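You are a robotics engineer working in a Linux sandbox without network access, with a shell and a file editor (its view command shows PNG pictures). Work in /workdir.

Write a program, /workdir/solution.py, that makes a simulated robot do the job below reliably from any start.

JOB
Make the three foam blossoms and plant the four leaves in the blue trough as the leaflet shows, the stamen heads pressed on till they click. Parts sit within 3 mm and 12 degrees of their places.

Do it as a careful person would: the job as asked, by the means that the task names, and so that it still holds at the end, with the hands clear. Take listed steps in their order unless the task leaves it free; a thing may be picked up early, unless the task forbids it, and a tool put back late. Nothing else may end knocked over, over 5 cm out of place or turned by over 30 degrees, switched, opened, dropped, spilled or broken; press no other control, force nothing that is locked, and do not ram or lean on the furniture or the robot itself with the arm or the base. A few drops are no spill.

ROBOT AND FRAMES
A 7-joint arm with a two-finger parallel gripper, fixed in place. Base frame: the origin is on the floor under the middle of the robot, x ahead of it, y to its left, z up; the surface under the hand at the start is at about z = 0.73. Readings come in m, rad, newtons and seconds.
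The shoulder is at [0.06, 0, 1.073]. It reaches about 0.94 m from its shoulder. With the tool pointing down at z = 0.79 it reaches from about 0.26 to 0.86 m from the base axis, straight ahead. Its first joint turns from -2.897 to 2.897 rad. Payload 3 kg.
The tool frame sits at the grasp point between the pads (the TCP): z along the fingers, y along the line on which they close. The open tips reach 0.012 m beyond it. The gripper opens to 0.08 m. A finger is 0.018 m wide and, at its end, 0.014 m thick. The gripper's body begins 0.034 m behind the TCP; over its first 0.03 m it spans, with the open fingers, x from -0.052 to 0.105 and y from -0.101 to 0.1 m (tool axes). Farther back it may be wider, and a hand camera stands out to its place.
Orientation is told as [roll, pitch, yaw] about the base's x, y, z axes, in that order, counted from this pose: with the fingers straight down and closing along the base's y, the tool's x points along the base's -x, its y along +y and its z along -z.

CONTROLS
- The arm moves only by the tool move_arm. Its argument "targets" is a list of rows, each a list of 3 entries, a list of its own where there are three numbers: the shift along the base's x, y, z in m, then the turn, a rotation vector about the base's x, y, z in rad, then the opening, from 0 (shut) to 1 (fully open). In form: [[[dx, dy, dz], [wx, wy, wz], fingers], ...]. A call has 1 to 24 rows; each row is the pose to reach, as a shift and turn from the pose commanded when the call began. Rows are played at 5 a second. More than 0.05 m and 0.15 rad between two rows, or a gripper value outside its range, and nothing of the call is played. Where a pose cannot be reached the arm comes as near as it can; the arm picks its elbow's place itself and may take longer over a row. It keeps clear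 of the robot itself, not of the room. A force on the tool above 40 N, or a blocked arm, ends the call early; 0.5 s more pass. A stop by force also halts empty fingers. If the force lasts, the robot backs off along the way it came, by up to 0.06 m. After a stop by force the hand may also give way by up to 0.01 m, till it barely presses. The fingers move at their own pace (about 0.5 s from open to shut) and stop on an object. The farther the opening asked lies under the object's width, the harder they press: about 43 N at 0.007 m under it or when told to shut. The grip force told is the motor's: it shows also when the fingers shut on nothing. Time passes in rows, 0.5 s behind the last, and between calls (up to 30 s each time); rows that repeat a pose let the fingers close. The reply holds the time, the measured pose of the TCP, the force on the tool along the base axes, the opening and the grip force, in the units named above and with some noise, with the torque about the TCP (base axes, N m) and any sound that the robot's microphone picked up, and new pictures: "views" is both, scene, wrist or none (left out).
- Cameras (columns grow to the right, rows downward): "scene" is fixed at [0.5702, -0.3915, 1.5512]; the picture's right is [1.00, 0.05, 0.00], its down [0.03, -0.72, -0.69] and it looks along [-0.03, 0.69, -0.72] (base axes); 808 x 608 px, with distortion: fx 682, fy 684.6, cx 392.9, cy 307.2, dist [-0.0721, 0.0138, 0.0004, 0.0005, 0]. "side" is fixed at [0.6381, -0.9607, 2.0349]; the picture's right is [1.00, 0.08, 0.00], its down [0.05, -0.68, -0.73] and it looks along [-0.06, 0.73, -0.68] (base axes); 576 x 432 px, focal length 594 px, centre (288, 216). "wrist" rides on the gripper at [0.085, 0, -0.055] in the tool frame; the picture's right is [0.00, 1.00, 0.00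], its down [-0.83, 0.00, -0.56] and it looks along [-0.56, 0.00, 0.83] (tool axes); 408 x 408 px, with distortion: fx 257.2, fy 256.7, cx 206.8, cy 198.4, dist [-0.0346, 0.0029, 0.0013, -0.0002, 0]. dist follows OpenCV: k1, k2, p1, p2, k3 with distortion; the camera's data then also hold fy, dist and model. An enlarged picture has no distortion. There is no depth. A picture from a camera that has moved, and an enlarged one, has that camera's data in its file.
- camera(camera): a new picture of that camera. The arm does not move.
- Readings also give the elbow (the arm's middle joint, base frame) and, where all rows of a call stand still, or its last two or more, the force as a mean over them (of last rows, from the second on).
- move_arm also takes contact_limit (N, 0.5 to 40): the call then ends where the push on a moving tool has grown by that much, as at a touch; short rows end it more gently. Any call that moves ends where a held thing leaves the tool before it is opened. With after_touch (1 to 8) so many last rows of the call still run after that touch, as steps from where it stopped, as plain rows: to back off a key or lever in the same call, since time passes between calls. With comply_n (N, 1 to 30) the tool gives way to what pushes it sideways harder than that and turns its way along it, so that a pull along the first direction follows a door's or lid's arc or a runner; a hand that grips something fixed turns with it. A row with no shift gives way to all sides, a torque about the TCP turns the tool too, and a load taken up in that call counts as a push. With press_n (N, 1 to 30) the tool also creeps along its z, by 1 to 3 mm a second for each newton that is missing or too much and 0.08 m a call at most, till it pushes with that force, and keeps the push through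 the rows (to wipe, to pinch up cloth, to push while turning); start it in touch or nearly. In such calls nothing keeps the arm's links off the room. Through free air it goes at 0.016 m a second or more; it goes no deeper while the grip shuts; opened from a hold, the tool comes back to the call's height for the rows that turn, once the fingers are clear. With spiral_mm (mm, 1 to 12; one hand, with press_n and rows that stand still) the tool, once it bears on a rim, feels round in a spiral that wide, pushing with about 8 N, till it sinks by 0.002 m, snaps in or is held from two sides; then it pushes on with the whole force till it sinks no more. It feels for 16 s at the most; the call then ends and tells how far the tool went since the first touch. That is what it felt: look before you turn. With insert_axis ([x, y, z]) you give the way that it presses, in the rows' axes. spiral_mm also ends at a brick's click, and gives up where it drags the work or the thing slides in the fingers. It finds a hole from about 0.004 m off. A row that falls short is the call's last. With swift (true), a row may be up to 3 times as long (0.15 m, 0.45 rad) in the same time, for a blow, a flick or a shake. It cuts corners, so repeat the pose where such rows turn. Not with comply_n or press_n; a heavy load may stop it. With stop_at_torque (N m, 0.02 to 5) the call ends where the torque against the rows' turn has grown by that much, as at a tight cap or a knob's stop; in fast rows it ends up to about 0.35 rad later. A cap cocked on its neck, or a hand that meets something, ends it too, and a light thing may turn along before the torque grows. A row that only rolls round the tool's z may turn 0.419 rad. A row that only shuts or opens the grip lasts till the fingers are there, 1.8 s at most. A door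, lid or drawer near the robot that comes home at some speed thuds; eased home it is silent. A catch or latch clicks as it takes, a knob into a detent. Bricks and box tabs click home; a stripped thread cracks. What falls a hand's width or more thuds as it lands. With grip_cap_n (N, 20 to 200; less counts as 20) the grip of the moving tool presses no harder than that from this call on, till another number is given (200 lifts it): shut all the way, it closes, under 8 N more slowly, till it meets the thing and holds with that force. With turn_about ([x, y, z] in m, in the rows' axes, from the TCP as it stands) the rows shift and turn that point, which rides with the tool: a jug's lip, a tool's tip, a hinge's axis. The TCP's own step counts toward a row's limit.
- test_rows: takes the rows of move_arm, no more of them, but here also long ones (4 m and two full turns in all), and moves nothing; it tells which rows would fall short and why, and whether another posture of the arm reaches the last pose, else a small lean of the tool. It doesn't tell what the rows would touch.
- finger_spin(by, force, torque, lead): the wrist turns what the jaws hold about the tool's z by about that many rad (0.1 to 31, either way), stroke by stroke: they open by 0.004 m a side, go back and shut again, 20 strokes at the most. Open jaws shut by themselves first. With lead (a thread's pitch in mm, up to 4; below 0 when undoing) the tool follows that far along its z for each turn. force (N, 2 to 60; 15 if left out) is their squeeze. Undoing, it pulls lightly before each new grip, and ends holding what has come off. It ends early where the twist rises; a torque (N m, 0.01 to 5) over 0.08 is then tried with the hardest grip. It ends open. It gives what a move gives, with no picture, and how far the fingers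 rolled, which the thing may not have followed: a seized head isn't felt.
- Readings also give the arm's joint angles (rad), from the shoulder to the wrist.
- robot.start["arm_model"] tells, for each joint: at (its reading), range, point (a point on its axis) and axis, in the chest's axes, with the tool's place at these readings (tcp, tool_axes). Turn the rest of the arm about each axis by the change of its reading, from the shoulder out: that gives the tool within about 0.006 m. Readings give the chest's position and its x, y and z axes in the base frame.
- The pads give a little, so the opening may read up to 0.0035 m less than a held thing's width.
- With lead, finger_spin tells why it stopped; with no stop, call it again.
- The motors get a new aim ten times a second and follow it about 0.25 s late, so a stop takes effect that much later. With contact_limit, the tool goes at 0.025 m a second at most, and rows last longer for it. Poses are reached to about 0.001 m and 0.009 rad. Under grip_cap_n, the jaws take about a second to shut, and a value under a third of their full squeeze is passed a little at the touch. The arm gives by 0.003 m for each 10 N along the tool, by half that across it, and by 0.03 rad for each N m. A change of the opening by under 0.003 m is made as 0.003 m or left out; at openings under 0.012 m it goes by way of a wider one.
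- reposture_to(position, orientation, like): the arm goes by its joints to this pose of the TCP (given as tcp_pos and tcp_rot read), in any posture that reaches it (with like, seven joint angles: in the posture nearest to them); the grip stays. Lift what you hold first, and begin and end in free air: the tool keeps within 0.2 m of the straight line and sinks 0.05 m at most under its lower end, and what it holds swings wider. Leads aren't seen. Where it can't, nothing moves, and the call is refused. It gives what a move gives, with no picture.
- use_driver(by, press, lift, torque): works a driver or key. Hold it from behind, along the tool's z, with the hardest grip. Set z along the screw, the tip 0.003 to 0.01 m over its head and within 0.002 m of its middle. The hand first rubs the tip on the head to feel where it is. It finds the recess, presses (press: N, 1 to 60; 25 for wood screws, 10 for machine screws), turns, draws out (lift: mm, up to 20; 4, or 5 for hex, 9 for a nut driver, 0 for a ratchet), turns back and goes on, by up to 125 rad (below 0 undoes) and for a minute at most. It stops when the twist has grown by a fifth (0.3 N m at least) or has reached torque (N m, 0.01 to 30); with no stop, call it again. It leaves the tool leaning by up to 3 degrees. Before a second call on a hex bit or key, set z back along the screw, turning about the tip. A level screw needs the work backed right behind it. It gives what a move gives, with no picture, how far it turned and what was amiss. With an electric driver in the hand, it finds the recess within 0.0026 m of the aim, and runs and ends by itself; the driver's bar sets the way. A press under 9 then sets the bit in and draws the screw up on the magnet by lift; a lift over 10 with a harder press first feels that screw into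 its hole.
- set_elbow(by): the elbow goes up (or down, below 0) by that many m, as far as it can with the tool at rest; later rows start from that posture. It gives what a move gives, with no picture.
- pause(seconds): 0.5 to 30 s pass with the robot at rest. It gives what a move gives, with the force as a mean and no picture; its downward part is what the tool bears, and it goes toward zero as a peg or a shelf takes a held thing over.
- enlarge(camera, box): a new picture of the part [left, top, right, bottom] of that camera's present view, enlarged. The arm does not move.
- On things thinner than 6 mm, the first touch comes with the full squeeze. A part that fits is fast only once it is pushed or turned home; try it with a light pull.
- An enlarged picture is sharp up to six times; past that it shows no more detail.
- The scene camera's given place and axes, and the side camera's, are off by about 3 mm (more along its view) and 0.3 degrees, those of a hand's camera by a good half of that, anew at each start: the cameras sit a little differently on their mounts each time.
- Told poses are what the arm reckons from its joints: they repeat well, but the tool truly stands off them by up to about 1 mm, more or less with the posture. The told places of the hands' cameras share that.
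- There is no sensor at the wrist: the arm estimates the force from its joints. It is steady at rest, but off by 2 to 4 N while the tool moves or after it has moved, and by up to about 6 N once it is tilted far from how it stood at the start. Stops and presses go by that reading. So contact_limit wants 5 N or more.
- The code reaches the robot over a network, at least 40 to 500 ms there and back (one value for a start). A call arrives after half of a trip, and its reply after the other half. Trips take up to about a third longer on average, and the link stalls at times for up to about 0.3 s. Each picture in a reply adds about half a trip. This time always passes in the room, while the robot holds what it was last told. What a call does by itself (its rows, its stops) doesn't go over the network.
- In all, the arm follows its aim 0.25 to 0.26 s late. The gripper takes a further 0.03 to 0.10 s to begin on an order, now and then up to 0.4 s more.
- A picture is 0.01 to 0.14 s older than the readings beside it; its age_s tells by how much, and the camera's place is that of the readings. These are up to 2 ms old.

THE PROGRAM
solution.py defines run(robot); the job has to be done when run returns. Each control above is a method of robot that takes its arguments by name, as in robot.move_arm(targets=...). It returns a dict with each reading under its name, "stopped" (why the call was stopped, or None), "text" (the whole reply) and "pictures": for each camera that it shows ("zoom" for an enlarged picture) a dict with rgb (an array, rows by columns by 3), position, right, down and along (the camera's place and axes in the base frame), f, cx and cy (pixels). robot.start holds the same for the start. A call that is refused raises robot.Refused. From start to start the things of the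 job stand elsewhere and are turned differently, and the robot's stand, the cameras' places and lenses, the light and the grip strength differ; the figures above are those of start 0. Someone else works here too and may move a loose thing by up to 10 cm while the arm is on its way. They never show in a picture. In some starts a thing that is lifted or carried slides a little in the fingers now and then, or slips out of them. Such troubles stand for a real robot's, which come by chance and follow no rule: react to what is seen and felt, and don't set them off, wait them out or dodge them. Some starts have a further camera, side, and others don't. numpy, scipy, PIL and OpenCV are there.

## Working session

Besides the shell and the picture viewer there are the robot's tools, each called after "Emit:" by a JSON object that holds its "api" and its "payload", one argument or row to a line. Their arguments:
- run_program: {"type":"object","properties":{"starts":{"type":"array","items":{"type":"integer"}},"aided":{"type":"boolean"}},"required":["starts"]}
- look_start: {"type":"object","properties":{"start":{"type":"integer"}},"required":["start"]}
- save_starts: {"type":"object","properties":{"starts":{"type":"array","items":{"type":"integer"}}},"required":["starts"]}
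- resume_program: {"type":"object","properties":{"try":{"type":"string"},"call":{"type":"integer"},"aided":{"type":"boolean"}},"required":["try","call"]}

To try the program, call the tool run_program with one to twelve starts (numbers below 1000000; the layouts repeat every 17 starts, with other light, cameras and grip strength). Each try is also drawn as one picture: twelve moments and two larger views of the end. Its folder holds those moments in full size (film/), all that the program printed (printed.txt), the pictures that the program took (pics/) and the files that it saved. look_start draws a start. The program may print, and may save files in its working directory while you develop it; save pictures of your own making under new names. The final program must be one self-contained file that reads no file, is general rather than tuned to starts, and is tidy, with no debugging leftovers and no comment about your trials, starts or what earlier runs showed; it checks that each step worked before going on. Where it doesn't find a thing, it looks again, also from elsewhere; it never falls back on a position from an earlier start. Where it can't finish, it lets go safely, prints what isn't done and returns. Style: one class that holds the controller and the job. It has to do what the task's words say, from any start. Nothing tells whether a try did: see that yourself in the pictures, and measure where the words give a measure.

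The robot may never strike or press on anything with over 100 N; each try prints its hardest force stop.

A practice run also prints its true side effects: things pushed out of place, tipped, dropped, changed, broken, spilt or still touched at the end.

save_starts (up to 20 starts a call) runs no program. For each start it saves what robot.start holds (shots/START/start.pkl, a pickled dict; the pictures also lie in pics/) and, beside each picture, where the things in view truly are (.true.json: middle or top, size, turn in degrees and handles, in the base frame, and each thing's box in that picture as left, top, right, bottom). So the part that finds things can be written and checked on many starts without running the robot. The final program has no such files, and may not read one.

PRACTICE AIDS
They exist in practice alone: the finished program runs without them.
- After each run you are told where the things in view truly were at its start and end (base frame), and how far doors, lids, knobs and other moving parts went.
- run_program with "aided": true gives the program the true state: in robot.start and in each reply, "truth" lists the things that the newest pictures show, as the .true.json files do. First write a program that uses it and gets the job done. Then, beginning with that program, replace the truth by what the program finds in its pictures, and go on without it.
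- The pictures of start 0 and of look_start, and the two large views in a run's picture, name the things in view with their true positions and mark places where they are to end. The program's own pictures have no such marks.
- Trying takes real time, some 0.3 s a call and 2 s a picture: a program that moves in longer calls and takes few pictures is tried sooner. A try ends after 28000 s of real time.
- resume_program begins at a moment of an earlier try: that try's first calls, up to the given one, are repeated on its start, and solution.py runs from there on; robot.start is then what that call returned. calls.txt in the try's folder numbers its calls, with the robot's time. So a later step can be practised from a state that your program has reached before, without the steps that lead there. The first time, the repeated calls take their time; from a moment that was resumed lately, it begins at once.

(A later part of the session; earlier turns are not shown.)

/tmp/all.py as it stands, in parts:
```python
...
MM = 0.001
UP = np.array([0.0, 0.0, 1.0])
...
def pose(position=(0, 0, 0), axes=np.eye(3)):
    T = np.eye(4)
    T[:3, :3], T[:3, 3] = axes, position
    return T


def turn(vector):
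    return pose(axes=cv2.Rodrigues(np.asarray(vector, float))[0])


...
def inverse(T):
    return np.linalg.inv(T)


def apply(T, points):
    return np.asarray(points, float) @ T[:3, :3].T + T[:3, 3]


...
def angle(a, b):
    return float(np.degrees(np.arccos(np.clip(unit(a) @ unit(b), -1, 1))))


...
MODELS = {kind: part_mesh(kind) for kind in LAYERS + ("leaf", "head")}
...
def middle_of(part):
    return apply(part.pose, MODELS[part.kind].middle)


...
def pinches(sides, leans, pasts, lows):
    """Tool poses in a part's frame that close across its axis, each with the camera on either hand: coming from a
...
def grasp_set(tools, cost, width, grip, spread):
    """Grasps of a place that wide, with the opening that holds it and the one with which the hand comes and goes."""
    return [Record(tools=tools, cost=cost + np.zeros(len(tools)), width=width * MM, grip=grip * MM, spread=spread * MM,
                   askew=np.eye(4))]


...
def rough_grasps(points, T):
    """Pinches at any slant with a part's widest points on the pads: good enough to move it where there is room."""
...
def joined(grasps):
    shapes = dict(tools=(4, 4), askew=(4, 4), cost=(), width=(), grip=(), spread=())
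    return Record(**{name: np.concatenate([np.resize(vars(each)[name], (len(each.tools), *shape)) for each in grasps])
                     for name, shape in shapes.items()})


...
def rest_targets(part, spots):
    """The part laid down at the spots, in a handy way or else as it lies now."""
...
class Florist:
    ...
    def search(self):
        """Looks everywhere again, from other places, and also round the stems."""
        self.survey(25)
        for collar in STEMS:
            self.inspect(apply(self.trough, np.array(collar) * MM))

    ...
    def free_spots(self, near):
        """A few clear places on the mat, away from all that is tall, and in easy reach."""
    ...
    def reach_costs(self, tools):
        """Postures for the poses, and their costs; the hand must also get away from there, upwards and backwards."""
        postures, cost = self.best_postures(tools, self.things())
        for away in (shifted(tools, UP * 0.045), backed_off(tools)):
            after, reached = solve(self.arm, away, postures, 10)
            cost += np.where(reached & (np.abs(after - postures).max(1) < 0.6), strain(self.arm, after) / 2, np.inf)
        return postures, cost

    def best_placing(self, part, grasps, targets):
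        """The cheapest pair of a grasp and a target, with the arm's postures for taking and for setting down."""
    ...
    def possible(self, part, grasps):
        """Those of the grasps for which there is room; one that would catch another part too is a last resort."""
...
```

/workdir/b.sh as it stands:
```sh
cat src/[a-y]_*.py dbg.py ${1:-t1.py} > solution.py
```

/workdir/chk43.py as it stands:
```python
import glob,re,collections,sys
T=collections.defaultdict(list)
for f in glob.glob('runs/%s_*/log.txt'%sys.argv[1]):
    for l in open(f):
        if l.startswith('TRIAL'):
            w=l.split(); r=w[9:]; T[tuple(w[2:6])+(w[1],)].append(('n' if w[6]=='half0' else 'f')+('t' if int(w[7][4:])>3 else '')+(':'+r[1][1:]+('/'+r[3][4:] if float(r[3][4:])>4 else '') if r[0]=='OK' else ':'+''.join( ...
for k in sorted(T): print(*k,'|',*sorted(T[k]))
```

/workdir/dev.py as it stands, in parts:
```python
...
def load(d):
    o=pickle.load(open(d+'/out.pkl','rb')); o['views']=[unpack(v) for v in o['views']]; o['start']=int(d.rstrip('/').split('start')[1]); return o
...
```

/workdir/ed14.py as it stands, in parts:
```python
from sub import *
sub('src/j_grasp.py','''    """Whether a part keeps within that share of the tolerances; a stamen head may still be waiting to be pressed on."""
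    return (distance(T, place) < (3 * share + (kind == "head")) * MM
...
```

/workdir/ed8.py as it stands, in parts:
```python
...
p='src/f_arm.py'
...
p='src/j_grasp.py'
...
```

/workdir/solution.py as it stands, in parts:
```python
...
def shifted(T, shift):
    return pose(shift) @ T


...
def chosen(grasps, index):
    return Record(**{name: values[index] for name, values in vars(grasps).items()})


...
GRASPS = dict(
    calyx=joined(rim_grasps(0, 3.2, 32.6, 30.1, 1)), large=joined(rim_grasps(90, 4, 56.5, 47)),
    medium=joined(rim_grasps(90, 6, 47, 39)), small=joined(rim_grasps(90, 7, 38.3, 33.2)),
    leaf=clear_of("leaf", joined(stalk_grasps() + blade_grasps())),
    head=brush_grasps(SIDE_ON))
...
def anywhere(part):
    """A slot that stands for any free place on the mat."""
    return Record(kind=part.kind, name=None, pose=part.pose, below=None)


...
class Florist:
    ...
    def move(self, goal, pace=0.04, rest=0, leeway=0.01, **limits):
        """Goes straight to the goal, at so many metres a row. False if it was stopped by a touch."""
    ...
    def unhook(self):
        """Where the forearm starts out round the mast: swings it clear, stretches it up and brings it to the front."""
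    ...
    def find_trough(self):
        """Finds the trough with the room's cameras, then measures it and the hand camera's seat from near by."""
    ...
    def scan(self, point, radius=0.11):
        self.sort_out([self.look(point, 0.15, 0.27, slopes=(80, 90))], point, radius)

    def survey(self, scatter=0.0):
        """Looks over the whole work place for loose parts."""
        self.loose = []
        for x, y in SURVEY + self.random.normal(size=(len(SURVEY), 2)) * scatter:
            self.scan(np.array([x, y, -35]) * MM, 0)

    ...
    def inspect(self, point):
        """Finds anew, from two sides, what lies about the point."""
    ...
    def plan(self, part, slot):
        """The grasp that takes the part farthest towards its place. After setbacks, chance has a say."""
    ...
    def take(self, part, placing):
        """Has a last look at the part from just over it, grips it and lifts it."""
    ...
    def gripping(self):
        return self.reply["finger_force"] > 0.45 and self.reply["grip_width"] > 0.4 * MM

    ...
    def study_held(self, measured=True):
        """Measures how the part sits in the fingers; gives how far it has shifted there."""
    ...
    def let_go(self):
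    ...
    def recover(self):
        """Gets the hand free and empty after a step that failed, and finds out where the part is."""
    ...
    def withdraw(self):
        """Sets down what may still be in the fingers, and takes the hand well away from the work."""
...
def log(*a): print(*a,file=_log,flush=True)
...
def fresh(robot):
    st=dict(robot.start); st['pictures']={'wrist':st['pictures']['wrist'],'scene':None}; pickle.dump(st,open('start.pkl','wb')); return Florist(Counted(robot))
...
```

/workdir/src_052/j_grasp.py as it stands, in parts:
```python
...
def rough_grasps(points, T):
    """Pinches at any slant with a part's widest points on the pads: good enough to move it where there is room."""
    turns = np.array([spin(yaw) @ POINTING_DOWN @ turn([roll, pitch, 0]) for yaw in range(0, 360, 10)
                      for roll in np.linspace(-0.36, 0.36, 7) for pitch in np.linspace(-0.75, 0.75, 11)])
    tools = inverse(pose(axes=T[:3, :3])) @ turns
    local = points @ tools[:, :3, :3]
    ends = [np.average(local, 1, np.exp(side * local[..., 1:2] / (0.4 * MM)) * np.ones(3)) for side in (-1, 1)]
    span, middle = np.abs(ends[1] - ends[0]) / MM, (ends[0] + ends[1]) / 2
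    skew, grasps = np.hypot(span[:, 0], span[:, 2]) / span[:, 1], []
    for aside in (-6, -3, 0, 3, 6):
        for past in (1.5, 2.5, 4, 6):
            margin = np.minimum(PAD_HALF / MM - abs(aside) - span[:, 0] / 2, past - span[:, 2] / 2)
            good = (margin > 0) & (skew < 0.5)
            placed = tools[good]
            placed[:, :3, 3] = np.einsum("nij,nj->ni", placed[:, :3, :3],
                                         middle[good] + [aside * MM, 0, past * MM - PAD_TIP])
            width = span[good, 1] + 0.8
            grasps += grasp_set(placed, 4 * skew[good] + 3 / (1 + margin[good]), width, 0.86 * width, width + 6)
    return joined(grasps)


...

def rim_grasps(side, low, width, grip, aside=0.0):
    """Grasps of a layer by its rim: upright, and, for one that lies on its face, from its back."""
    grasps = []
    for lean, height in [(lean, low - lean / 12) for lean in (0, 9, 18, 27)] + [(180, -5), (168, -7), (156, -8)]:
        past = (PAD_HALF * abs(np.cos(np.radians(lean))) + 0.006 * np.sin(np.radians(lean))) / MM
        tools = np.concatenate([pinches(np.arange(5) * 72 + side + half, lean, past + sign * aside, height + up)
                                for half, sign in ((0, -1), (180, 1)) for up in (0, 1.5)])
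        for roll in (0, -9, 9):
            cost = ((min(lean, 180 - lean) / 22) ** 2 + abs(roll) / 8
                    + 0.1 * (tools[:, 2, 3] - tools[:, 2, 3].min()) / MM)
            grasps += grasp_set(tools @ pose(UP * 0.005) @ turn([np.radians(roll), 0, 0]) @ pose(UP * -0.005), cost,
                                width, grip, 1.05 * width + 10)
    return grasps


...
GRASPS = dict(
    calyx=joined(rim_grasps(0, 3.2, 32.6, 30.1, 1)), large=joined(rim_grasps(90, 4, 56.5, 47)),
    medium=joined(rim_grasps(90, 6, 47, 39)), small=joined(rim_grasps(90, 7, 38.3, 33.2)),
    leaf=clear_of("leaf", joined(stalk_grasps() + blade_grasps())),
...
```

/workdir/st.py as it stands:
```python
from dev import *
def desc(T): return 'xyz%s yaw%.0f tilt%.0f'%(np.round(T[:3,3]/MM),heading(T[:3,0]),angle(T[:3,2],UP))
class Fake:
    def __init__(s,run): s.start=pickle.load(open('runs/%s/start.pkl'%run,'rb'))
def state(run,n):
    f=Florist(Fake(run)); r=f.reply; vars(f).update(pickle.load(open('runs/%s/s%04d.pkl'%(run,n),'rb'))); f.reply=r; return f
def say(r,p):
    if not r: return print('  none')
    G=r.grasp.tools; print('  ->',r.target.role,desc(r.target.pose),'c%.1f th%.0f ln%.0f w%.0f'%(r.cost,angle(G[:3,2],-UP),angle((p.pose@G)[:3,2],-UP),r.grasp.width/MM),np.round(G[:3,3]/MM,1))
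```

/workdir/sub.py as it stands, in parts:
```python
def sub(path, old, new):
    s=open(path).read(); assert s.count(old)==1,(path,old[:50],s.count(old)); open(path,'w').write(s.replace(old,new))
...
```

```bash
cd /workdir; export OMP_NUM_THREADS=1 OPENBLAS_NUM_THREADS=1 && cat > q5.py <<'E'
from st import *
def crosswise(kind,rolls=(0,-6,6,-12,12),ups=(0,1.5,3)):
    width,ahead,height=dict(large=(58.8,5,11),medium=(49.4,4.2,11.5),small=(40.4,3.5,12))[kind]; out=[]
    for lean in (0,9,18,27,36):
        th=np.radians(lean)
        for up in ups:
            low=1+up+(height-11)+max(0,27-lean)/9
            past=8.75*np.cos(th)+(height-low-8.75*np.sin(th))*np.tan(th)
            tools=np.concatenate([pinches(np.arange(5)*72+half,lean,past+sg*ahead,low) for half,sg in ((0,-1),(180,1))])
            for roll in rolls:
                out+=grasp_set(tools@pose(UP*.005)@turn([np.radians(roll),0,0])@pose(UP*-.005),up+abs(roll)/4,width,.86*width,width+8)
    return joined(out)
for run,n,kind,xyz,yaw in (('052_start87',883,'large',None,0),):
    f=state(run,n); p=min([q for q in f.loose if q.kind==kind],key=lambda q:np.linalg.norm(q.pose[:2,3]-[-.439,.07])); print(desc(p.pose))
    v,Ts=pickle.load(open('runs/052_start87/d123.pkl','rb')); p.pose=Ts[0]; print(desc(p.pose),p.pose[:3,2])
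    p.rests=rest_targets(p,f.free_spots(middle_of(p))); T=[t for t in p.rests]
    G=crosswise(kind); print(len(G.cost)); G=f.possible(p,G); print(len(G.cost)); q,c=f.reach_costs(p.pose@G.tools); ok=np.isfinite(c); print(ok.sum(),np.sort(G.cost[ok])[:20])
    say(f.best_placing(p,G,T),p)
    G=rough_grasps(MODELS[kind].hull,p.pose); G0=G; G=f.possible(p,G); q,c=f.reach_costs(p.pose@G.tools); ok=np.isfinite(c); print(len(G0.cost),len(G.cost),ok.sum())
    H=MODELS[kind].hull
    for k in np.flatnonzero(ok)[np.argsort((G.cost+c)[ok])[:12]]:
        L=apply(inverse(G.tools[k]),H)/MM; e=[np.average(L,0,np.exp(s*L[:,1]/.4)) for s in (-1,1)]
        print('%.1f %.1f'%(G.cost[k],c[k]),np.round(e[0],1),np.round(e[1],1),'ln%.0f'%angle((p.pose@G.tools[k])[:3,2],-UP))
E
python3 q5.py
```

```text
xyz[-439.   70.  -45.] yaw58 tilt9
xyz[-439.   71.  -46.] yaw58 tilt8 [-0.1413  0.0417  0.9891]
1500
13
13 [3.1041 3.1041 3.1165 3.1165 3.2188 3.2385 4.6041 4.6041 4.6595 4.6595 4.7188 4.8002 5.0229]
  -> rest xyz[-310.  -59.  -39.] yaw60 tilt0 c19.4 th27 ln20 w59 [ 0.3  1.  18.7]
16938 463 457
0.9 0.3 [ -0.9 -29.1   7.6] [ 0.9 29.1  8.4] ln17
1.0 0.2 [  2.1 -29.1   7.7] [ 3.9 29.1  8.3] ln26
0.9 0.3 [  2.1 -29.1   7.6] [ 3.9 29.1  8.4] ln17
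1.0 0.3 [  4.3 -28.6   8.6] [ 1.7 28.6  7.4] ln19
1.1 0.3 [  4.9 -28.9   5.7] [ 1.1 28.9  6.3] ln26
1.1 0.3 [  4.9 -28.9   7.7] [ 1.1 28.9  8.3] ln26
1.2 0.2 [  4.  -29.    9.5] [ 2.  29.   9.5] ln27
1.2 0.2 [ -3.9 -29.1   9.1] [-2.1 29.1  9.9] ln17
1.2 0.3 [  3.9 -28.9   6.8] [ 2.1 28.9  9.2] ln27
1.2 0.3 [ -0.9 -29.1   9.1] [ 0.9 29.1  9.9] ln17
1.2 0.2 [ -0.9 -29.1   9.2] [ 0.9 29.1  9.8] ln26
1.2 0.2 [  2.1 -29.1   9.2] [ 3.9 29.1  9.8] ln26
```

```bash
cd /workdir && cat > ed17.py <<'E'
from sub import *
J='src/j_grasp.py'
sub(J,'''    """Pinches at any slant with a part's widest points on the pads: good enough to move it where there is room."""''',
'''    """Pinches at any slant with a part's widest points on the pads: good enough to move it where there is room.
    Foam slips off unless these points lie farther from the pads' edges than they are pressed in."""''')
sub(J,"for past in (1.5, 2.5, 4, 6):","for past in (1.5, 2.5, 4, 4.7, 5.4, 6.1, 7):")
sub(J,'''            width = span[good, 1] + 0.8
            grasps += grasp_set(placed, 4 * skew[good] + 3 / (1 + margin[good]), width, 0.86 * width, width + 6)
''','''            width = span[good, 1] + 0.8
            cost = 4 * skew[good] + 3 / (1 + margin[good]) + 0.6 * np.maximum(0, 0.105 * width - margin[good]) ** 2
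            grasps += grasp_set(placed, cost, width, 0.86 * width, width + 6)
''')
sub(J,'''def rim_grasps(side, low, width, grip, aside=0.0):
    """Grasps of a layer by its rim: upright, and, for one that lies on its face, from its back."""
    grasps = []
    for lean, height in [(lean, low - lean / 12) for lean in (0, 9, 18, 27)] + [(180, -5), (168, -7), (156, -8)]:''',
'''def rim_grasps(side, low, width, grip, leans=(0, 9, 18, 27), aside=0.0):
    """Grasps of a layer by its rim: upright, and, for one that lies on its face, from its back."""
    grasps = []
    for lean, height in [(lean, low - lean / 12) for lean in leans] + [(180, -5), (168, -7), (156, -8)]:''')
sub(J,'''    calyx=joined(rim_grasps(0, 3.2, 32.6, 30.1, 1)), large=joined(rim_grasps(90, 4, 56.5, 47)),
    medium=joined(rim_grasps(90, 6, 47, 39)), small=joined(rim_grasps(90, 7, 38.3, 33.2)),''',
'''    calyx=joined(rim_grasps(0, 3.2, 32.6, 30.1, aside=1)), large=joined(rim_grasps(90, 4, 56.5, 47, (0, 9, 18))),
    medium=joined(rim_grasps(90, 6, 47, 39, (0, 9, 18))), small=joined(rim_grasps(90, 7, 38.3, 33.2)),''')
E
python3 ed17.py; export OMP_NUM_THREADS=1 OPENBLAS_NUM_THREADS=1; python3 q5.py | tail -13; time python3 off.py large,medium 10
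```

```text
36916 639 633
2.0 0.3 [  1.7 -28.9   5.9] [-1.7 28.9  4.1] ln43
2.0 0.4 [  1.8 -28.9   5.6] [-1.8 28.9  4.4] ln34
2.0 0.4 [  1.8 -28.9   6.5] [-1.8 28.9  5.3] ln34
2.5 0.3 [  1.7 -28.9   6.8] [-1.7 28.9  5. ] ln43
2.7 0.3 [  4.2 -28.4   6.8] [-4.2 28.4  6.4] ln26
2.7 0.3 [  4.2 -28.4   6.1] [-4.2 28.4  5.7] ln26
2.7 0.3 [  4.2 -28.4   5.2] [-4.2 28.4  4.8] ln26
2.7 0.3 [  4.1 -28.4   7. ] [-4.1 28.4  4.8] ln43
2.7 0.3 [  4.1 -28.4   6.1] [-4.1 28.4  3.9] ln43
2.7 0.3 [  4.2 -28.4   7.5] [-4.2 28.4  7.1] ln26
2.8 0.3 [  4.2 -28.4   7.1] [-4.2 28.4  6.1] ln34
2.8 0.3 [  4.2 -28.4   6.4] [-4.2 28.4  5.4] ln34
{'calyx': 840, 'large': 720, 'medium': 720, 'small': 840, 'leaf': 13502, 'head': 9972}
0 large xyz[-455.   62.  -45.] yaw53 tilt4 -> rest [-370 -119  -39] c18.9 th34 ln34 w59 -> home [ 0 22 63] c0.3 th0 ln0 w56 1s
2 large xyz[-440.   69.  -44.] yaw58 tilt7 -> rest [-310  -59  -39] c19.5 th24 ln17 w59 -> home [95 22 45] c0.2 th0 ln0 w56 1s
real	0m21.498s
user	0m39.429s
sys	0m0.191s
```

```bash
cd /workdir && cat > t4.py <<'E'
def run(robot):
    globals()['CAP']=900
    f=fresh(robot); f.unhook(); f.find_trough(); f.survey(); rng=np.random.default_rng(int(abs(f.world[0,3])*1e6))
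    for k in ('large','medium'): GRASPS[k]=chosen(GRASPS[k],slice(-3,None))
    try:
      for trial in range(60):
        try:
            C=[p for p in f.loose if p.sure and p.kind in('large','medium')]
            w=np.array([(1+6*(p.pose[2,3]<-.041)+6*(angle(p.pose[:3,2],UP)>3))*(1+3*(np.linalg.norm((p.pose[:3,3]-f.arm.points[1])[:2])>.8)) for p in C],float)
            part=C[rng.choice(len(C),p=w/w.sum())]; pt=middle_of(part); kind=part.kind
            f.inspect(pt); C=[p for p in f.loose if p.sure and p.kind==kind and np.linalg.norm(middle_of(p)-pt)<.04]
            if not C: f.scan(pt); continue
            part=C[0]; f.awkward=[pt]*int(rng.integers(3)); placing=f.plan(part,anywhere(part)); G=placing.grasp
            L=apply(inverse(G.tools),MODELS[kind].hull)/MM; e=[np.average(L,0,np.exp(s*L[:,1]/.4)) for s in (-1,1)]
            T0=part.pose.copy(); tag='TRIAL %s R%.2f tilt%.0f z%.0f ln%.0f w%.1f x%.1f/%.1f d%.1f/%.1f'%(kind,np.linalg.norm((T0[:3,3]-f.arm.points[1])[:2]),angle(T0[:3,2],UP),T0[2,3]/MM,angle((T0@G.tools)[:3,2],-UP),G.width/MM,e[0][0],e[1][0],12-e[0][2],12-e[1][2])
            try: f.take(part,placing)
            except Trouble as e:
                held=f.held; g=f.reply['finger_force']; un=held and f.gripping()
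                f.recover()
                d=min([np.linalg.norm((p.pose-T0)[:2,3]) for p in f.loose if p.kind==kind and p.sure],default=-1)
                log(tag,'UNSEEN' if un else 'LOST' if 'not in the' in str(e) else 'OTHER','%.0f'%(d/MM)); continue
            g=f.reply['finger_force']; up=f.tool
            f.move(shifted(up,UP*.02),.04,leeway=.03); f.move(up,.04,1)
            try: mv=f.study_held()
            except Trouble: log(tag,'LATER'); f.recover(); continue
            log(tag,'OK g%.1f moved%.1f turn%.1f'%(g,mv/MM,angle(part.pose[:3,2],T0[:3,2])))
            f.move(shifted(f.tool,(T0[:3,3]-part.pose[:3,3])+UP*1.5*MM),.006,1,contact_limit=7); f.let_go()
        except (Trouble,f.robot.Refused,ValueError) as e: log('skip',e); f.recover()
    except Impasse: pass
    globals()['CAP']=1e9; f.withdraw()
E
sh b.sh t4.py; python3 -c "import ast;ast.parse(open('solution.py').read())"
```

```text
(no output)
```

Emit:
{"api": "run_program", "payload": {
  "starts": [0,2,8,10,87]
}}

```text
start 0: the program ran to its end; ended at 1390 s after 901 calls; force stops 0; side effects: none; picture: runs/054_start0/film.png
truly, at the start (base frame, m): calyx middle [0.358, 0.471, 0.742], turned -120.0 degrees; large petal layer middle [0.419, 0.75, 0.742], turned -120.0 degrees; medium petal layer middle [0.287, 0.539, 0.743], turned 120.0 degrees; small petal layer middle [0.478, 0.445, 0.744], turned -141.0 degrees; calyx middle [0.43, 0.472, 0.742], turned 124.0 degrees; large petal layer middle [0.295, 0.694, 0.742], turned 26.0 degrees; medium petal layer middle [0.392, 0.619, 0.743], turned -11.0 degrees; small petal layer middle [0.52, 0.397, 0.744], turned 140.0 degrees; calyx middle [0.583, 0.597, 0.742], turned 15.0 degrees; large petal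 layer middle [0.332, 0.806, 0.736], turned -136.0 degrees; medium petal layer middle [0.459, 0.667, 0.743], turned -138.0 degrees; small petal layer middle [0.585, 0.33, 0.744], turned 55.0 degrees; leaf pick middle [0.596, 0.127, 0.744], turned -65.0 degrees; leaf pick middle [0.783, 0.033, 0.745], turned 45.0 degrees; leaf pick middle [0.636, 0.105, 0.749], turned -119.0 degrees; leaf pick middle [0.838, 0.341, 0.751], turned 64.0 degrees
truly, at the end (base frame, m): calyx middle [0.358, 0.471, 0.742], turned -120.0 degrees; large petal layer middle [0.418, 0.75, 0.742], turned -120.0 degrees; medium petal layer middle [0.289, 0.539, 0.743], turned 119.0 degrees; small petal layer middle [0.478, 0.445, 0.744], turned -141.0 degrees; calyx middle [0.43, 0.472, 0.742], turned 124.0 degrees; large petal layer middle [0.295, 0.695, 0.742], turned 26.0 degrees; medium petal layer middle [0.392, 0.619, 0.743], turned -11.0 degrees; small petal layer middle [0.52, 0.397, 0.744], turned 140.0 degrees; calyx middle [0.583, 0.597, 0.742], turned 15.0 degrees; large petal layer middle [0.331, 0.818, 0.736], turned -137.0 degrees; medium petal layer middle [0.459, 0.667, 0.743], turned -138.0 degrees; small petal layer middle [0.585, 0.33, 0.744], turned 55.0 degrees; leaf pick middle [0.596, 0.127, 0.744], turned -65.0 degrees; leaf pick middle [0.783, 0.033, 0.745], turned 45.0 degrees; leaf pick middle [0.636, 0.105, 0.749], turned -119.0 degrees; leaf pick middle [0.838, 0.341, 0.751], turned 64.0 degrees

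start 2: the program ran to its end; ended at 1365 s after 903 calls; force stops 0; side effects: none; picture: runs/054_start2/film.png
truly, at the start (base frame, m): calyx middle [0.141, 0.491, 0.742], turned -98.0 degrees; large petal layer middle [-0.016, 0.648, 0.742], turned -25.0 degrees; medium petal layer middle [0.02, 0.553, 0.743], turned 109.0 degrees; small petal layer middle [0.191, 0.459, 0.744], turned -27.0 degrees; calyx middle [0.425, 0.583, 0.742], turned 131.0 degrees; large petal layer middle [0.039, 0.77, 0.738], turned -48.0 degrees; medium petal layer middle [0.222, 0.721, 0.743], turned 74.0 degrees; small petal layer middle [0.255, 0.395, 0.744], turned -2.0 degrees; calyx middle [0.361, 0.595, 0.742], turned 29.0 degrees; large petal layer middle [0.102, 0.836, 0.737], turned -132.0 degrees; medium petal layer middle [0.249, 0.803, 0.737], turned 50.0 degrees; small petal layer middle [0.317, 0.36, 0.744], turned 47.0 degrees; leaf pick middle [0.514, 0.292, 0.751], turned 64.0 degrees; leaf pick middle [0.712, 0.247, 0.746], turned -9.0 degrees; leaf pick middle [0.654, 0.338, 0.751], turned 5.0 degrees; leaf pick middle [0.622, 0.41, 0.749], turned -132.0 degrees
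truly, at the end (base frame, m): calyx middle [0.141, 0.491, 0.742], turned -98.0 degrees; large petal layer middle [-0.014, 0.647, 0.742], turned -25.0 degrees; medium petal layer middle [0.022, 0.555, 0.743], turned 109.0 degrees; small petal layer middle [0.191, 0.459, 0.744], turned -27.0 degrees; calyx middle [0.426, 0.583, 0.742], turned 131.0 degrees; large petal layer middle [0.005, 0.824, 0.736], turned -51.0 degrees; medium petal layer middle [0.224, 0.72, 0.743], turned 74.0 degrees; small petal layer middle [0.255, 0.395, 0.744], turned -2.0 degrees; calyx middle [0.361, 0.595, 0.742], turned 29.0 degrees; large petal layer middle [0.1, 0.837, 0.737], turned -133.0 degrees; medium petal layer middle [0.25, 0.803, 0.737], turned 51.0 degrees; small petal layer middle [0.318, 0.36, 0.744], turned 47.0 degrees; leaf pick middle [0.514, 0.292, 0.751], turned 64.0 degrees; leaf pick middle [0.712, 0.247, 0.746], turned -10.0 degrees; leaf pick middle [0.654, 0.338, 0.751], turned 5.0 degrees; leaf pick middle [0.622, 0.41, 0.749], turned -132.0 degrees

start 8: the program ran to its end; ended at 1429 s after 901 calls; force stops 0; side effects: none; picture: runs/054_start8/film.png
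truly, at the start (base frame, m): calyx middle [0.413, 0.521, 0.742], turned -43.0 degrees; large petal layer middle [0.139, 0.629, 0.736], turned 160.0 degrees; medium petal layer middle [0.227, 0.391, 0.738], turned 37.0 degrees; small petal layer middle [0.338, 0.378, 0.744], turned -28.0 degrees; calyx middle [0.372, 0.477, 0.742], turned -160.0 degrees; large petal layer middle [0.213, 0.571, 0.742], turned 77.0 degrees; medium petal layer middle [0.321, 0.549, 0.743], turned -11.0 degrees; small petal layer middle [0.437, 0.323, 0.744], turned 0.0 degrees; calyx middle [0.479, 0.579, 0.742], turned -9.0 degrees; large petal layer middle [0.311, 0.741, 0.741], turned -27.0 degrees; medium petal layer middle [0.388, 0.616, 0.743], turned 14.0 degrees; small petal layer middle [0.51, 0.225, 0.744], turned 151.0 degrees; leaf pick middle [0.764, -0.045, 0.745], turned 20.0 degrees; leaf pick middle [0.796, 0.264, 0.735], turned -118.0 degrees; leaf pick middle [0.647, 0.036, 0.751], turned -31.0 degrees; leaf pick middle [0.851, 0.195, 0.751], turned 15.0 degrees
truly, at the end (base frame, m): calyx middle [0.413, 0.521, 0.742], turned -43.0 degrees; large petal layer middle [0.14, 0.624, 0.736], turned 159.0 degrees; medium petal layer middle [0.226, 0.39, 0.738], turned 32.0 degrees; small petal layer middle [0.338, 0.378, 0.744], turned -28.0 degrees; calyx middle [0.372, 0.477, 0.742], turned -160.0 degrees; large petal layer middle [0.214, 0.569, 0.742], turned 77.0 degrees; medium petal layer middle [0.26, 0.52, 0.743], turned -9.0 degrees; small petal layer middle [0.437, 0.323, 0.744], turned 0.0 degrees; calyx middle [0.479, 0.579, 0.742], turned -9.0 degrees; large petal layer middle [0.31, 0.737, 0.742], turned -27.0 degrees; medium petal layer middle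 [0.388, 0.616, 0.743], turned 14.0 degrees; small petal layer middle [0.51, 0.225, 0.744], turned 151.0 degrees; leaf pick middle [0.764, -0.045, 0.745], turned 20.0 degrees; leaf pick middle [0.796, 0.264, 0.735], turned -118.0 degrees; leaf pick middle [0.647, 0.036, 0.751], turned -31.0 degrees; leaf pick middle [0.851, 0.195, 0.751], turned 15.0 degrees

start 10: the program ran to its end; ended at 1369 s after 901 calls; force stops 0; side effects: none; picture: runs/054_start10/film.png
truly, at the start (base frame, m): calyx middle [0.398, 0.467, 0.742], turned 59.0 degrees; large petal layer middle [0.239, 0.639, 0.742], turned 174.0 degrees; medium petal layer middle [0.332, 0.505, 0.743], turned -60.0 degrees; small petal layer middle [0.439, 0.423, 0.744], turned -27.0 degrees; calyx middle [0.58, 0.6, 0.742], turned -135.0 degrees; large petal layer middle [0.281, 0.723, 0.738], turned -147.0 degrees; medium petal layer middle [0.392, 0.619, 0.743], turned -11.0 degrees; small petal layer middle [0.512, 0.394, 0.744], turned 69.0 degrees; calyx middle [0.489, 0.614, 0.742], turned -116.0 degrees; large petal layer middle [0.325, 0.803, 0.736], turned 113.0 degrees; medium petal layer middle [0.459, 0.687, 0.743], turned 14.0 degrees; small petal layer middle [0.577, 0.349, 0.744], turned -8.0 degrees; leaf pick middle [0.635, 0.174, 0.736], turned -166.0 degrees; leaf pick middle [0.735, 0.014, 0.745], turned -55.0 degrees; leaf pick middle [0.836, 0.347, 0.751], turned -131.0 degrees; leaf pick middle [0.857, 0.309, 0.751], turned -133.0 degrees
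truly, at the end (base frame, m): calyx middle [0.398, 0.467, 0.742], turned 59.0 degrees; large petal layer middle [0.24, 0.641, 0.742], turned 174.0 degrees; medium petal layer middle [0.332, 0.506, 0.743], turned -60.0 degrees; small petal layer middle [0.439, 0.423, 0.744], turned -27.0 degrees; calyx middle [0.58, 0.6, 0.742], turned -135.0 degrees; large petal layer middle [0.278, 0.721, 0.738], turned -146.0 degrees; medium petal layer middle [0.392, 0.62, 0.743], turned -11.0 degrees; small petal layer middle [0.512, 0.394, 0.744], turned 69.0 degrees; calyx middle [0.489, 0.614, 0.742], turned -116.0 degrees; large petal layer middle [0.324, 0.805, 0.736], turned 121.0 degrees; medium petal layer middle [0.459, 0.687, 0.743], turned 14.0 degrees; small petal layer middle [0.577, 0.349, 0.744], turned -8.0 degrees; leaf pick middle [0.635, 0.175, 0.736], turned -166.0 degrees; leaf pick middle [0.735, 0.014, 0.745], turned -55.0 degrees; leaf pick middle [0.836, 0.347, 0.751], turned -131.0 degrees; leaf pick middle [0.857, 0.309, 0.751], turned -133.0 degrees

start 87: the program ran to its end; ended at 1239 s after 901 calls; force stops 0; side effects: none; picture: runs/054_start87/film.png
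truly, at the start (base frame, m): calyx middle [0.141, 0.491, 0.742], turned -98.0 degrees; large petal layer middle [-0.016, 0.648, 0.742], turned -25.0 degrees; medium petal layer middle [0.02, 0.553, 0.743], turned 109.0 degrees; small petal layer middle [0.191, 0.459, 0.744], turned -27.0 degrees; calyx middle [0.425, 0.583, 0.742], turned 131.0 degrees; large petal layer middle [0.039, 0.77, 0.738], turned -48.0 degrees; medium petal layer middle [0.222, 0.721, 0.743], turned 74.0 degrees; small petal layer middle [0.255, 0.395, 0.744], turned -2.0 degrees; calyx middle [0.361, 0.595, 0.742], turned 29.0 degrees; large petal layer middle [0.102, 0.836, 0.737], turned -132.0 degrees; medium petal layer middle [0.249, 0.803, 0.737], turned 50.0 degrees; small petal layer middle [0.317, 0.36, 0.744], turned 47.0 degrees; leaf pick middle [0.514, 0.292, 0.751], turned 64.0 degrees; leaf pick middle [0.712, 0.247, 0.746], turned -9.0 degrees; leaf pick middle [0.654, 0.338, 0.751], turned 5.0 degrees; leaf pick middle [0.622, 0.41, 0.749], turned -132.0 degrees
truly, at the end (base frame, m): calyx middle [0.141, 0.491, 0.742], turned -98.0 degrees; large petal layer middle [-0.017, 0.648, 0.742], turned -25.0 degrees; medium petal layer middle [0.02, 0.553, 0.743], turned 109.0 degrees; small petal layer middle [0.191, 0.459, 0.744], turned -27.0 degrees; calyx middle [0.425, 0.583, 0.742], turned 131.0 degrees; large petal layer middle [0.041, 0.767, 0.738], turned -50.0 degrees; medium petal layer middle [0.222, 0.721, 0.743], turned 74.0 degrees; small petal layer middle [0.255, 0.395, 0.744], turned -2.0 degrees; large petal layer middle [0.098, 0.839, 0.737], turned -140.0 degrees; medium petal layer middle [0.252, 0.805, 0.737], turned 50.0 degrees; small petal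 layer middle [0.317, 0.36, 0.744], turned 47.0 degrees; leaf pick middle [0.514, 0.292, 0.751], turned 64.0 degrees; leaf pick middle [0.712, 0.247, 0.746], turned -9.0 degrees; leaf pick middle [0.654, 0.338, 0.751], turned 5.0 degrees; leaf pick middle [0.622, 0.41, 0.749], turned -132.0 degrees; stamen head middle [0.62, 0.147, 0.738], turned 133.0 degrees
```

```bash
cd /workdir && grep -h TRIAL runs/054_*/log.txt | grep -c " OK"; grep TRIAL runs/054_*/log.txt | grep -v " OK" | cut -c6-; echo; grep -h "TRIAL" runs/054_*/log.txt | grep " OK" | awk '{r=substr($3,2); g=substr($11,2); t=substr($13,5); if (r>0.8) far++; if (g<1.1||t>5) print} END{print far" far"}'; grep -h skip runs/054_*/log.txt | sort | uniq -c; grep "TRIAL large R0.8[3-9] tilt[5-9]" runs/054_start87/log.txt runs/054_start2/log.txt | cut -c6-
```

```text
116
054_start10/log.txt:TRIAL large R0.85 tilt0 z-46 ln26 w57.5 x3.9/2.1 d4.7/7.5 LOST 5
054_start10/log.txt:TRIAL large R0.84 tilt0 z-46 ln26 w58.2 x2.6/-2.6 d6.5/5.7 OTHER 0
054_start10/log.txt:TRIAL large R0.85 tilt0 z-47 ln26 w58.2 x2.6/-2.6 d6.4/5.8 OTHER 0
054_start10/log.txt:TRIAL large R0.84 tilt0 z-46 ln26 w58.2 x2.7/-2.7 d6.3/5.9 OTHER 0
054_start10/log.txt:TRIAL large R0.85 tilt0 z-47 ln26 w58.2 x2.8/-2.8 d6.3/5.9 OTHER 0
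054_start8/log.txt:TRIAL medium R0.61 tilt0 z-40 ln0 w49.4 x-0.4/0.4 d6.7/7.3 OTHER 0
054_start87/log.txt:TRIAL large R0.84 tilt4 z-46 ln34 w58.4 x1.6/-1.6 d7.0/7.0 LOST 2

TRIAL medium R0.42 tilt6 z-46 ln43 w49.5 x-2.6/-3.4 d5.0/5.8 OK g1.9 moved0.1 turn6.7
TRIAL large R0.84 tilt3 z-47 ln34 w58.3 x2.6/-2.6 d6.6/7.4 OK g1.6 moved0.1 turn5.1
73 far
054_start87/log.txt:TRIAL large R0.84 tilt9 z-46 ln34 w58.5 x2.0/-2.0 d5.6/6.6 OK g2.1 moved0.2 turn3.7
054_start87/log.txt:TRIAL large R0.84 tilt7 z-46 ln34 w58.5 x-2.3/-3.7 d5.1/5.7 OK g2.3 moved0.1 turn3.0
054_start87/log.txt:TRIAL large R0.84 tilt7 z-46 ln34 w58.5 x1.9/-1.9 d6.5/7.5 OK g1.7 moved0.2 turn4.8
054_start87/log.txt:TRIAL large R0.84 tilt5 z-46 ln34 w58.4 x1.5/-1.5 d6.4/5.8 OK g1.6 moved0.5 turn2.6
054_start2/log.txt:TRIAL large R0.84 tilt9 z-46 ln34 w58.4 x1.5/-1.5 d6.4/5.8 OK g1.5 moved0.2 turn3.9
054_start2/log.txt:TRIAL large R0.84 tilt8 z-47 ln34 w57.7 x3.7/-3.7 d5.3/6.9 OK g1.6 moved0.3 turn3.9
054_start2/log.txt:TRIAL large R0.84 tilt7 z-47 ln34 w58.5 x0.9/-0.9 d6.8/7.2 OK g1.9 moved0.2 turn4.9
054_start2/log.txt:TRIAL large R0.84 tilt7 z-46 ln34 w58.4 x1.6/-1.6 d6.4/5.8 OK g1.9 moved0.2 turn3.5
054_start2/log.txt:TRIAL large R0.84 tilt6 z-46 ln26 w58.5 x3.8/2.2 d8.4/5.6 OK g2.1 moved0.1 turn0.3
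054_start2/log.txt:TRIAL large R0.84 tilt7 z-46 ln34 w58.5 x-2.7/-3.3 d6.2/7.8 OK g1.8 moved0.2 turn4.0
```

```bash
cd /workdir && grep -B4 "OTHER" runs/054_start10/log.txt runs/054_start8/log.txt | cut -c6-230 | grep -v "look"; grep -h "is not where it was" runs/052_*/log.txt | cut -c1-200
```

```text
054_start10/log.txt- plan 0.8s xyz[-458.1   53.2  -46.3] yaw22.0 tilt0.5 -> rest xyz[-310.8 -119.9  -38.8] yaw180.0 tilt0.0 c17.8 G [ 3.  -8.1 16.1] th26 ln26 w58
054_start10/log.txt-    stop 599 stopped in row 5: the force on the tool changed by as much as was asked; the commanded pos
054_start10/log.txt-  !! take the fingers met something beside the large petal layer | #600 t913 tcp[-441.5   37.5    1.8] ln26 w64.3 g0.0 F[0.1 3.1 0.4] fit0.83 n1 sq-0.00 d074
054_start10/log.txt-  recovered #601 t914 tcp[-441.    37.5   31.6] ln26 w64.3 g0.0 F[0.7 0.4 1.5]
054_start10/log.txt:TRIAL large R0.84 tilt0 z-46 ln26 w58.2 x2.6/-2.6 d6.5/5.7 OTHER 0

054_start10/log.txt- plan 0.8s xyz[-458.2   53.3  -46.8] yaw22.0 tilt0.3 -> rest xyz[-309.2 -120.1  -38.8] yaw0.0 tilt0.0 c17.1 G [ 3.  -8.1 16.1] th26 ln26 w58
054_start10/log.txt-    stop 683 stopped in row 6: the force on the tool changed by as much as was asked; the commanded pos
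054_start10/log.txt-  !! take the fingers met something beside the large petal layer | #684 t1045 tcp[-441.2   36.8   -0.3] ln26 w64.3 g0.0 F[0.  2.8 1.6] fit0.84 n1 sq-0.00 d085
054_start10/log.txt-  recovered #685 t1047 tcp[-441.2   37.4   30.4] ln26 w64.3 g0.0 F[0.7 3.1 1.3]
054_start10/log.txt:TRIAL large R0.85 tilt0 z-47 ln26 w58.2 x2.6/-2.6 d6.4/5.8 OTHER 0

054_start10/log.txt- plan 0.7s xyz[-458.    53.3  -46.3] yaw22.1 tilt0.1 -> rest xyz[-310.8 -119.9  -38.8] yaw180.0 tilt0.0 c17.9 G [ 3.  -8.1 16.2] th26 ln26 w58
054_start10/log.txt-    stop 706 stopped in row 5: the force on the tool changed by as much as was asked; the commanded pos
054_start10/log.txt-  !! take the fingers met something beside the large petal layer | #707 t1078 tcp[-440.    37.2    0.9] ln26 w64.3 g0.0 F[-0.6  1.4 -0.6] fit0.83 n1 sq-0.00 d088
054_start10/log.txt-  recovered #708 t1080 tcp[-440.6   37.3   31.3] ln26 w64.3 g0.1 F[0.4 1.6 0.1]
054_start10/log.txt:TRIAL large R0.84 tilt0 z-46 ln26 w58.2 x2.7/-2.7 d6.3/5.9 OTHER 0

054_start10/log.txt- plan 0.7s xyz[-458.9   54.9  -46.7] yaw21.9 tilt0.2 -> rest xyz[-309.2 -120.1  -38.8] yaw0.0 tilt0.0 c17.5 G [ 3.  -8.1 16.1] th26 ln26 w58
054_start10/log.txt-    stop 863 stopped in row 6: the force on the tool changed by as much as was asked; the commanded pos
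054_start10/log.txt-  !! take the fingers met something beside the large petal layer | #864 t1312 tcp[-441.9   38.     0.4] ln26 w65.1 g0.0 F[ 0.9  2.3 -1.3] fit0.85 n1 sq-0.00 d107
054_start10/log.txt-  recovered #865 t1314 tcp[-441.4   37.9   31. ] ln26 w65.1 g0.0 F[ 1.2  0.6 -0.4]
054_start10/log.txt:TRIAL large R0.85 tilt0 z-47 ln26 w58.2 x2.8/-2.8 d6.3/5.9 OTHER 0

054_start8/log.txt- plan 11.1s xyz[-282.2  -30.4  -40.5] yaw34.0 tilt0.2 -> rest xyz[-249.7 -100.   -38.8] yaw0.0 tilt0.0 c16.2 G [ 0.8 -2.7 16.6] th0 ln0 w49
054_start8/log.txt-  !! take the medium petal layer is not where it was | #576 t909 tcp[-280.7  -32.7   11. ] ln0 w55.2 g0.0 F[-0.9  1.3  0.6] fit0.01 n1 sq0.00 d074
054_start8/log.txt-  recovered #577 t911 tcp[-280.6  -32.5   41. ] ln0 w55.2 g0.1 F[-0.9  1.6 -0.8]
054_start8/log.txt:TRIAL medium R0.61 tilt0 z-40 ln0 w49.4 x-0.4/0.4 d6.7/7.3 OTHER 0
  !! take the calyx is not where it was | #621 t939 tcp[-130.8   88.1   11.5] ln0 w44.8 g0.0 F[ 2.1  1.4 -0.3] fit0.03 n1 sq0.00 d081
  !! take the small petal layer is not where it was | #1070 t1620 tcp[ -54.2 -129.5   14. ] ln9 w52.1 g0.1 F[-1.2 -0.9 -0.6] fit0.01 n1 sq-0.00 d134
  !! take the small petal layer is not where it was | #1108 t1679 tcp[ -54.4 -130.2   14.6] ln9 w50.5 g0.1 F[-1.7  0.  -1. ] fit0.01 n1 sq-0.00 d139
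  !! take the small petal layer is not where it was | #1153 t1750 tcp[ -53.9 -130.    14. ] ln9 w50.5 g0.1 F[-1.8  0.4  0.4] fit0.01 n1 sq-0.00 d144
  !! take the stamen head is not where it was | #1323 t1679 tcp[394.4 -43.6   8.3] ln13 w25.1 g0.0 F[ 0.1  0.6 -0.2] fit0.02 n1 sq-0.00 d172
  !! take the large petal layer is not where it was | #805 t1051 tcp[-372.4 -126.1   10.6] ln0 w69.1 g0.1 F[ 0.6 -0.6  0.1] fit0.01 n1 sq0.00 d106
  !! take the large petal layer is not where it was | #856 t1112 tcp[-371.4 -125.3   10.9] ln0 w69.4 g0.1 F[-0.1 -0.3  0.4] fit0.00 n1 sq0.00 d113
  !! take the large petal layer is not where it was | #895 t1162 tcp[-371.6 -125.4   11. ] ln0 w69.1 g0.0 F[-1.6  0.2  2. ] fit0.00 n1 sq0.00 d118
```

```bash
cd /workdir && cat > chk44.py <<'E'
import re,glob,collections,numpy as np
T=collections.defaultdict(collections.Counter); det=[]
for f in sorted(glob.glob('runs/039_*/log.txt')+glob.glob('runs/04[34]_*/log.txt')+glob.glob('runs/052_*/log.txt')):
    n=0; held=[]
    for l in open(f):
        if l.startswith(' plan'):
            m=re.search(r'-> (\w+).*th(\d+) ln(\d+) w(\d+)',l); w=int(m[4]); th=int(m[2]); n=0; held=[]
            key=('leaf' if w<15 else 'head' if w<25 else 'layer', 'side' if 55<th<125 else 'top' if th<=55 else 'bottom') if w!=1 else ('blade','')
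        elif l.startswith('  held'): held.append(l)
        elif l.startswith('  hover'): role=l.split()[1]; hv=held[-1]
        elif l.startswith('  lower False'):
            n+=1
            if n==7: T[key+(role,)]['fail']+=1; det.append((f[5:16],key,th,'fail',hv[7:100]))
        elif l.startswith('  lower True') and role!='rest':
            T[key+(role,)][n]+=1
            if n>=1 and key[0]=='leaf': det.append((f[5:16],key,th,n,hv[7:110]))
for k in sorted(T): print(k,sorted(T[k].items(),key=str))
for d in det: print(*d)
E
python3 chk44.py
```

```text
('head', 'side', 'home') [(0, 73)]
('head', 'top', 'home') [(0, 33), (1, 4), (2, 1)]
('head', 'top', 'stand') [(0, 2)]
('layer', 'top', 'home') [(0, 417), (1, 17), (2, 22), (3, 1)]
('leaf', 'side', 'stand') [('fail', 2), (0, 103), (1, 18), (2, 3), (5, 9)]
('leaf', 'top', 'home') [(0, 144), (1, 1), (2, 1), (6, 1)]
('leaf', 'top', 'stand') [(0, 37), (2, 3)]
039_start32 ('leaf', 'side') 60 2 moved0.1 [-3.2  0.  10.6] xyz[ 45.9 -33.7  24.7] yaw-61.7 tilt12.3 fit0.69 n60 sq0.41 d233 #1651 t2269 
039_start32 ('leaf', 'side') 60 fail moved0.1 [-2.7  0.  13.3] xyz[ 36.8 -28.2  24.6] yaw-41.4 tilt15.7 fit0.62 n60 sq0.42 d376 #2
039_start36 ('leaf', 'side') 80 5 moved0.1 [0.3 0.  5.1] xyz[-120.3  -27.9   24.1] yaw-79.6 tilt11.8 fit0.95 n1 sq0.44 d034 #236 t315 tcp
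039_start36 ('leaf', 'side') 70 1 moved0.1 [ 0.3 -0.   7.5] xyz[-122.5  -30.5   25.1] yaw100.0 tilt4.9 fit0.94 n1 sq0.43 d080 #565 t751 t
039_start46 ('leaf', 'side') 70 2 moved0.0 [-0.3  0.  11.6] xyz[-123.1  -30.1   25.2] yaw100.2 tilt5.0 fit0.95 n1 sq0.38 d055 #420 t532 t
039_start47 ('leaf', 'side') 60 2 moved0.1 [ 1.8 -0.  12.6] xyz[-51.1 -14.   25.1] yaw-123.1 tilt9.1 fit0.92 n1 sq0.38 d106 #750 t1236 tc
039_start51 ('leaf', 'side') 70 1 moved0.1 [-0.3  0.   9.3] xyz[-123.2  -30.5   24. ] yaw100.0 tilt5.1 fit0.85 n1 sq0.41 d036 #301 t423 t
039_start52 ('leaf', 'side') 80 1 moved0.1 [-2.4 -0.   6.8] xyz[-122.5  -30.1   24.6] yaw99.6 tilt4.8 fit0.85 n1 sq0.41 d049 #389 t561 tc
043_start55 ('leaf', 'side') 70 1 moved0.1 [-0.4 -0.   8.2] xyz[-124.8  -30.4   25.1] yaw99.8 tilt0.1 fit0.96 n1 sq0.42 d060 #436 t702 tc
043_start56 ('leaf', 'side') 70 1 moved0.0 [ 0.4 -0.   9.8] xyz[-43.6 -25.2  23.9] yaw179.7 tilt12.0 fit0.96 n1 sq0.40 d031 #255 t334 tcp
043_start57 ('leaf', 'side') 70 1 moved0.6 [0.8 0.  6.1] xyz[-122.3  -30.3   24.3] yaw99.6 tilt4.9 fit0.88 n3 sq0.43 d071 #555 t849 tcp[-
043_start59 ('leaf', 'side') 70 5 moved0.1 [ 0.9 -0.   6.1] xyz[-125.2  -30.3   24.4] yaw160.2 tilt0.3 fit0.92 n1 sq0.41 d040 #296 t440 t
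043_start59 ('leaf', 'side') 80 5 moved1.3 [-0.8 -0.   5.9] xyz[-123.7  -27.6   23.6] yaw159.6 tilt3.6 fit0.89 n21 sq0.43 d067 #475 t684 
043_start60 ('leaf', 'side') 90 1 moved1.2 [-0.5 -0.   6.1] xyz[-125.7  -23.4   24.6] yaw-161.2 tilt16.0 fit0.88 n7 sq0.41 d048 #381 t507
043_start62 ('leaf', 'side') 80 1 moved0.1 [-1.1 -0.   6.8] xyz[-122.7  -29.8   24.6] yaw99.6 tilt5.0 fit0.85 n1 sq0.42 d034 #264 t414 tc
043_start62 ('leaf', 'top') 0 1 moved0.1 [-4.  -0.  14.5] xyz[ 44.8 -29.9  25.6] yaw-75.2 tilt0.3 fit0.87 n1 sq0.41 d042 #318 t488 tcp[
043_start62 ('leaf', 'side') 80 1 moved0.2 [-1.7 -0.   8.5] xyz[-122.8  -30.6   24.8] yaw100.2 tilt5.1 fit0.96 n1 sq0.40 d058 #437 t668 t
043_start62 ('leaf', 'side') 80 1 moved0.2 [-0.  -0.  10.2] xyz[-123.4  -30.7   24.7] yaw100.0 tilt5.0 fit0.96 n1 sq0.42 d072 #534 t809 t
043_start64 ('leaf', 'top') 10 2 moved0.0 [ 2.9 -0.  16.6] xyz[ 45.4 -30.1  25.1] yaw79.9 tilt0.2 fit0.99 n1 sq0.35 d019 #149 t195 tcp[ 
043_start64 ('leaf', 'top') 0 2 moved0.1 [-7.5  0.  15.5] xyz[ 43.3 -30.3  25.4] yaw-75.4 tilt0.2 fit0.89 n1 sq0.38 d047 #382 t489 tcp[
043_start66 ('leaf', 'side') 70 fail moved0.0 [-0.3  0.   8.4] xyz[-123.2  -30.3   25. ] yaw99.8 tilt4.9 fit0.94 n1 sq0.39 d044 #3
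044_start69 ('leaf', 'side') 80 1 moved0.2 [-2.8 -0.   8.6] xyz[-124.3  -27.8   25.4] yaw-160.1 tilt5.5 fit0.78 n60 sq0.38 d023 #186 t259
044_start70 ('leaf', 'top') 0 6 moved0.1 [ 0.5 -0.  20.7] xyz[-46.1 -30.1  25.1] yaw-104.6 tilt0.4 fit0.94 n1 sq0.33 d063 #453 t624 tcp
044_start70 ('leaf', 'side') 70 1 moved0.2 [ 0.1 -0.  11.9] xyz[-119.6  -30.6   24. ] yaw99.4 tilt11.7 fit0.94 n1 sq0.39 d071 #504 t694 t
044_start76 ('leaf', 'side') 80 5 moved0.1 [0.1 0.  5.7] xyz[124.3 -24.6  24.6] yaw-19.8 tilt12.2 fit0.87 n1 sq0.43 d031 #230 t286 tcp[12
044_start76 ('leaf', 'side') 70 5 moved0.1 [0.2 0.  6.9] xyz[-123.2  -29.9   24.3] yaw100.0 tilt4.8 fit0.86 n1 sq0.44 d050 #362 t423 tcp[
044_start78 ('leaf', 'top') 10 2 moved0.0 [ 2.3 -0.  16. ] xyz[-44.7 -30.3  25.2] yaw100.0 tilt0.1 fit0.98 n1 sq0.38 d066 #496 t753 tcp[
044_start79 ('leaf', 'side') 80 5 moved0.2 [-1.4 -0.   7.2] xyz[-122.4  -30.3   25.3] yaw100.0 tilt5.3 fit0.81 n60 sq0.43 d025 #173 t225 
044_start79 ('leaf', 'side') 80 1 moved0.2 [-2.5 -0.   8.9] xyz[-120.8  -30.7   25.6] yaw100.1 tilt9.3 fit0.91 n1 sq0.42 d062 #459 t607 t
044_start80 ('leaf', 'side') 70 1 moved0.2 [ 0.5 -0.  11.5] xyz[-43.5 -26.5  24.8] yaw179.8 tilt8.9 fit0.94 n1 sq0.40 d030 #229 t374 tcp[
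044_start82 ('leaf', 'side') 80 1 moved0.1 [-2.   0.   7.1] xyz[-120.4  -27.    24.7] yaw-79.6 tilt12.0 fit0.87 n1 sq0.41 d055 #441 t604 
044_start84 ('leaf', 'side') 80 1 moved0.1 [-2.2 -0.   7.9] xyz[-121.1  -31.2   24.3] yaw99.9 tilt9.0 fit0.96 n1 sq0.39 d029 #225 t295 tc
044_start84 ('leaf', 'top') 10 2 moved0.0 [ 2.  -0.  15.2] xyz[-124.4  -29.5   25.1] yaw100.0 tilt0.1 fit0.99 n1 sq0.37 d038 #289 t369 t
052_start85 ('leaf', 'side') 70 5 moved0.1 [0.4 0.  8.1] xyz[-120.8  -30.5   24.6] yaw99.9 tilt9.1 fit0.95 n1 sq0.42 d069 #542 t823 tcp[-
052_start87 ('leaf', 'side') 80 5 moved0.2 [-1.   0.   6.8] xyz[-120.6  -27.8   24.3] yaw-79.3 tilt8.7 fit0.87 n1 sq0.43 d033 #231 t297 t
052_start89 ('leaf', 'side') 80 1 moved0.1 [-1.9 -0.  10.1] xyz[-121.   -30.8   24.9] yaw99.9 tilt12.2 fit0.98 n1 sq0.39 d061 #463 t691 t
052_start93 ('leaf', 'side') 70 1 moved0.2 [-0.4 -0.   8.2] xyz[-122.7  -30.7   24.3] yaw100.0 tilt4.6 fit0.83 n1 sq0.40 d062 #475 t630 t
052_start94 ('leaf', 'side') 80 5 moved0.1 [-0.3 -0.   6.1] xyz[-123.1  -31.2   24.2] yaw99.7 tilt4.4 fit0.83 n1 sq0.45 d031 #217 t289 tc
```

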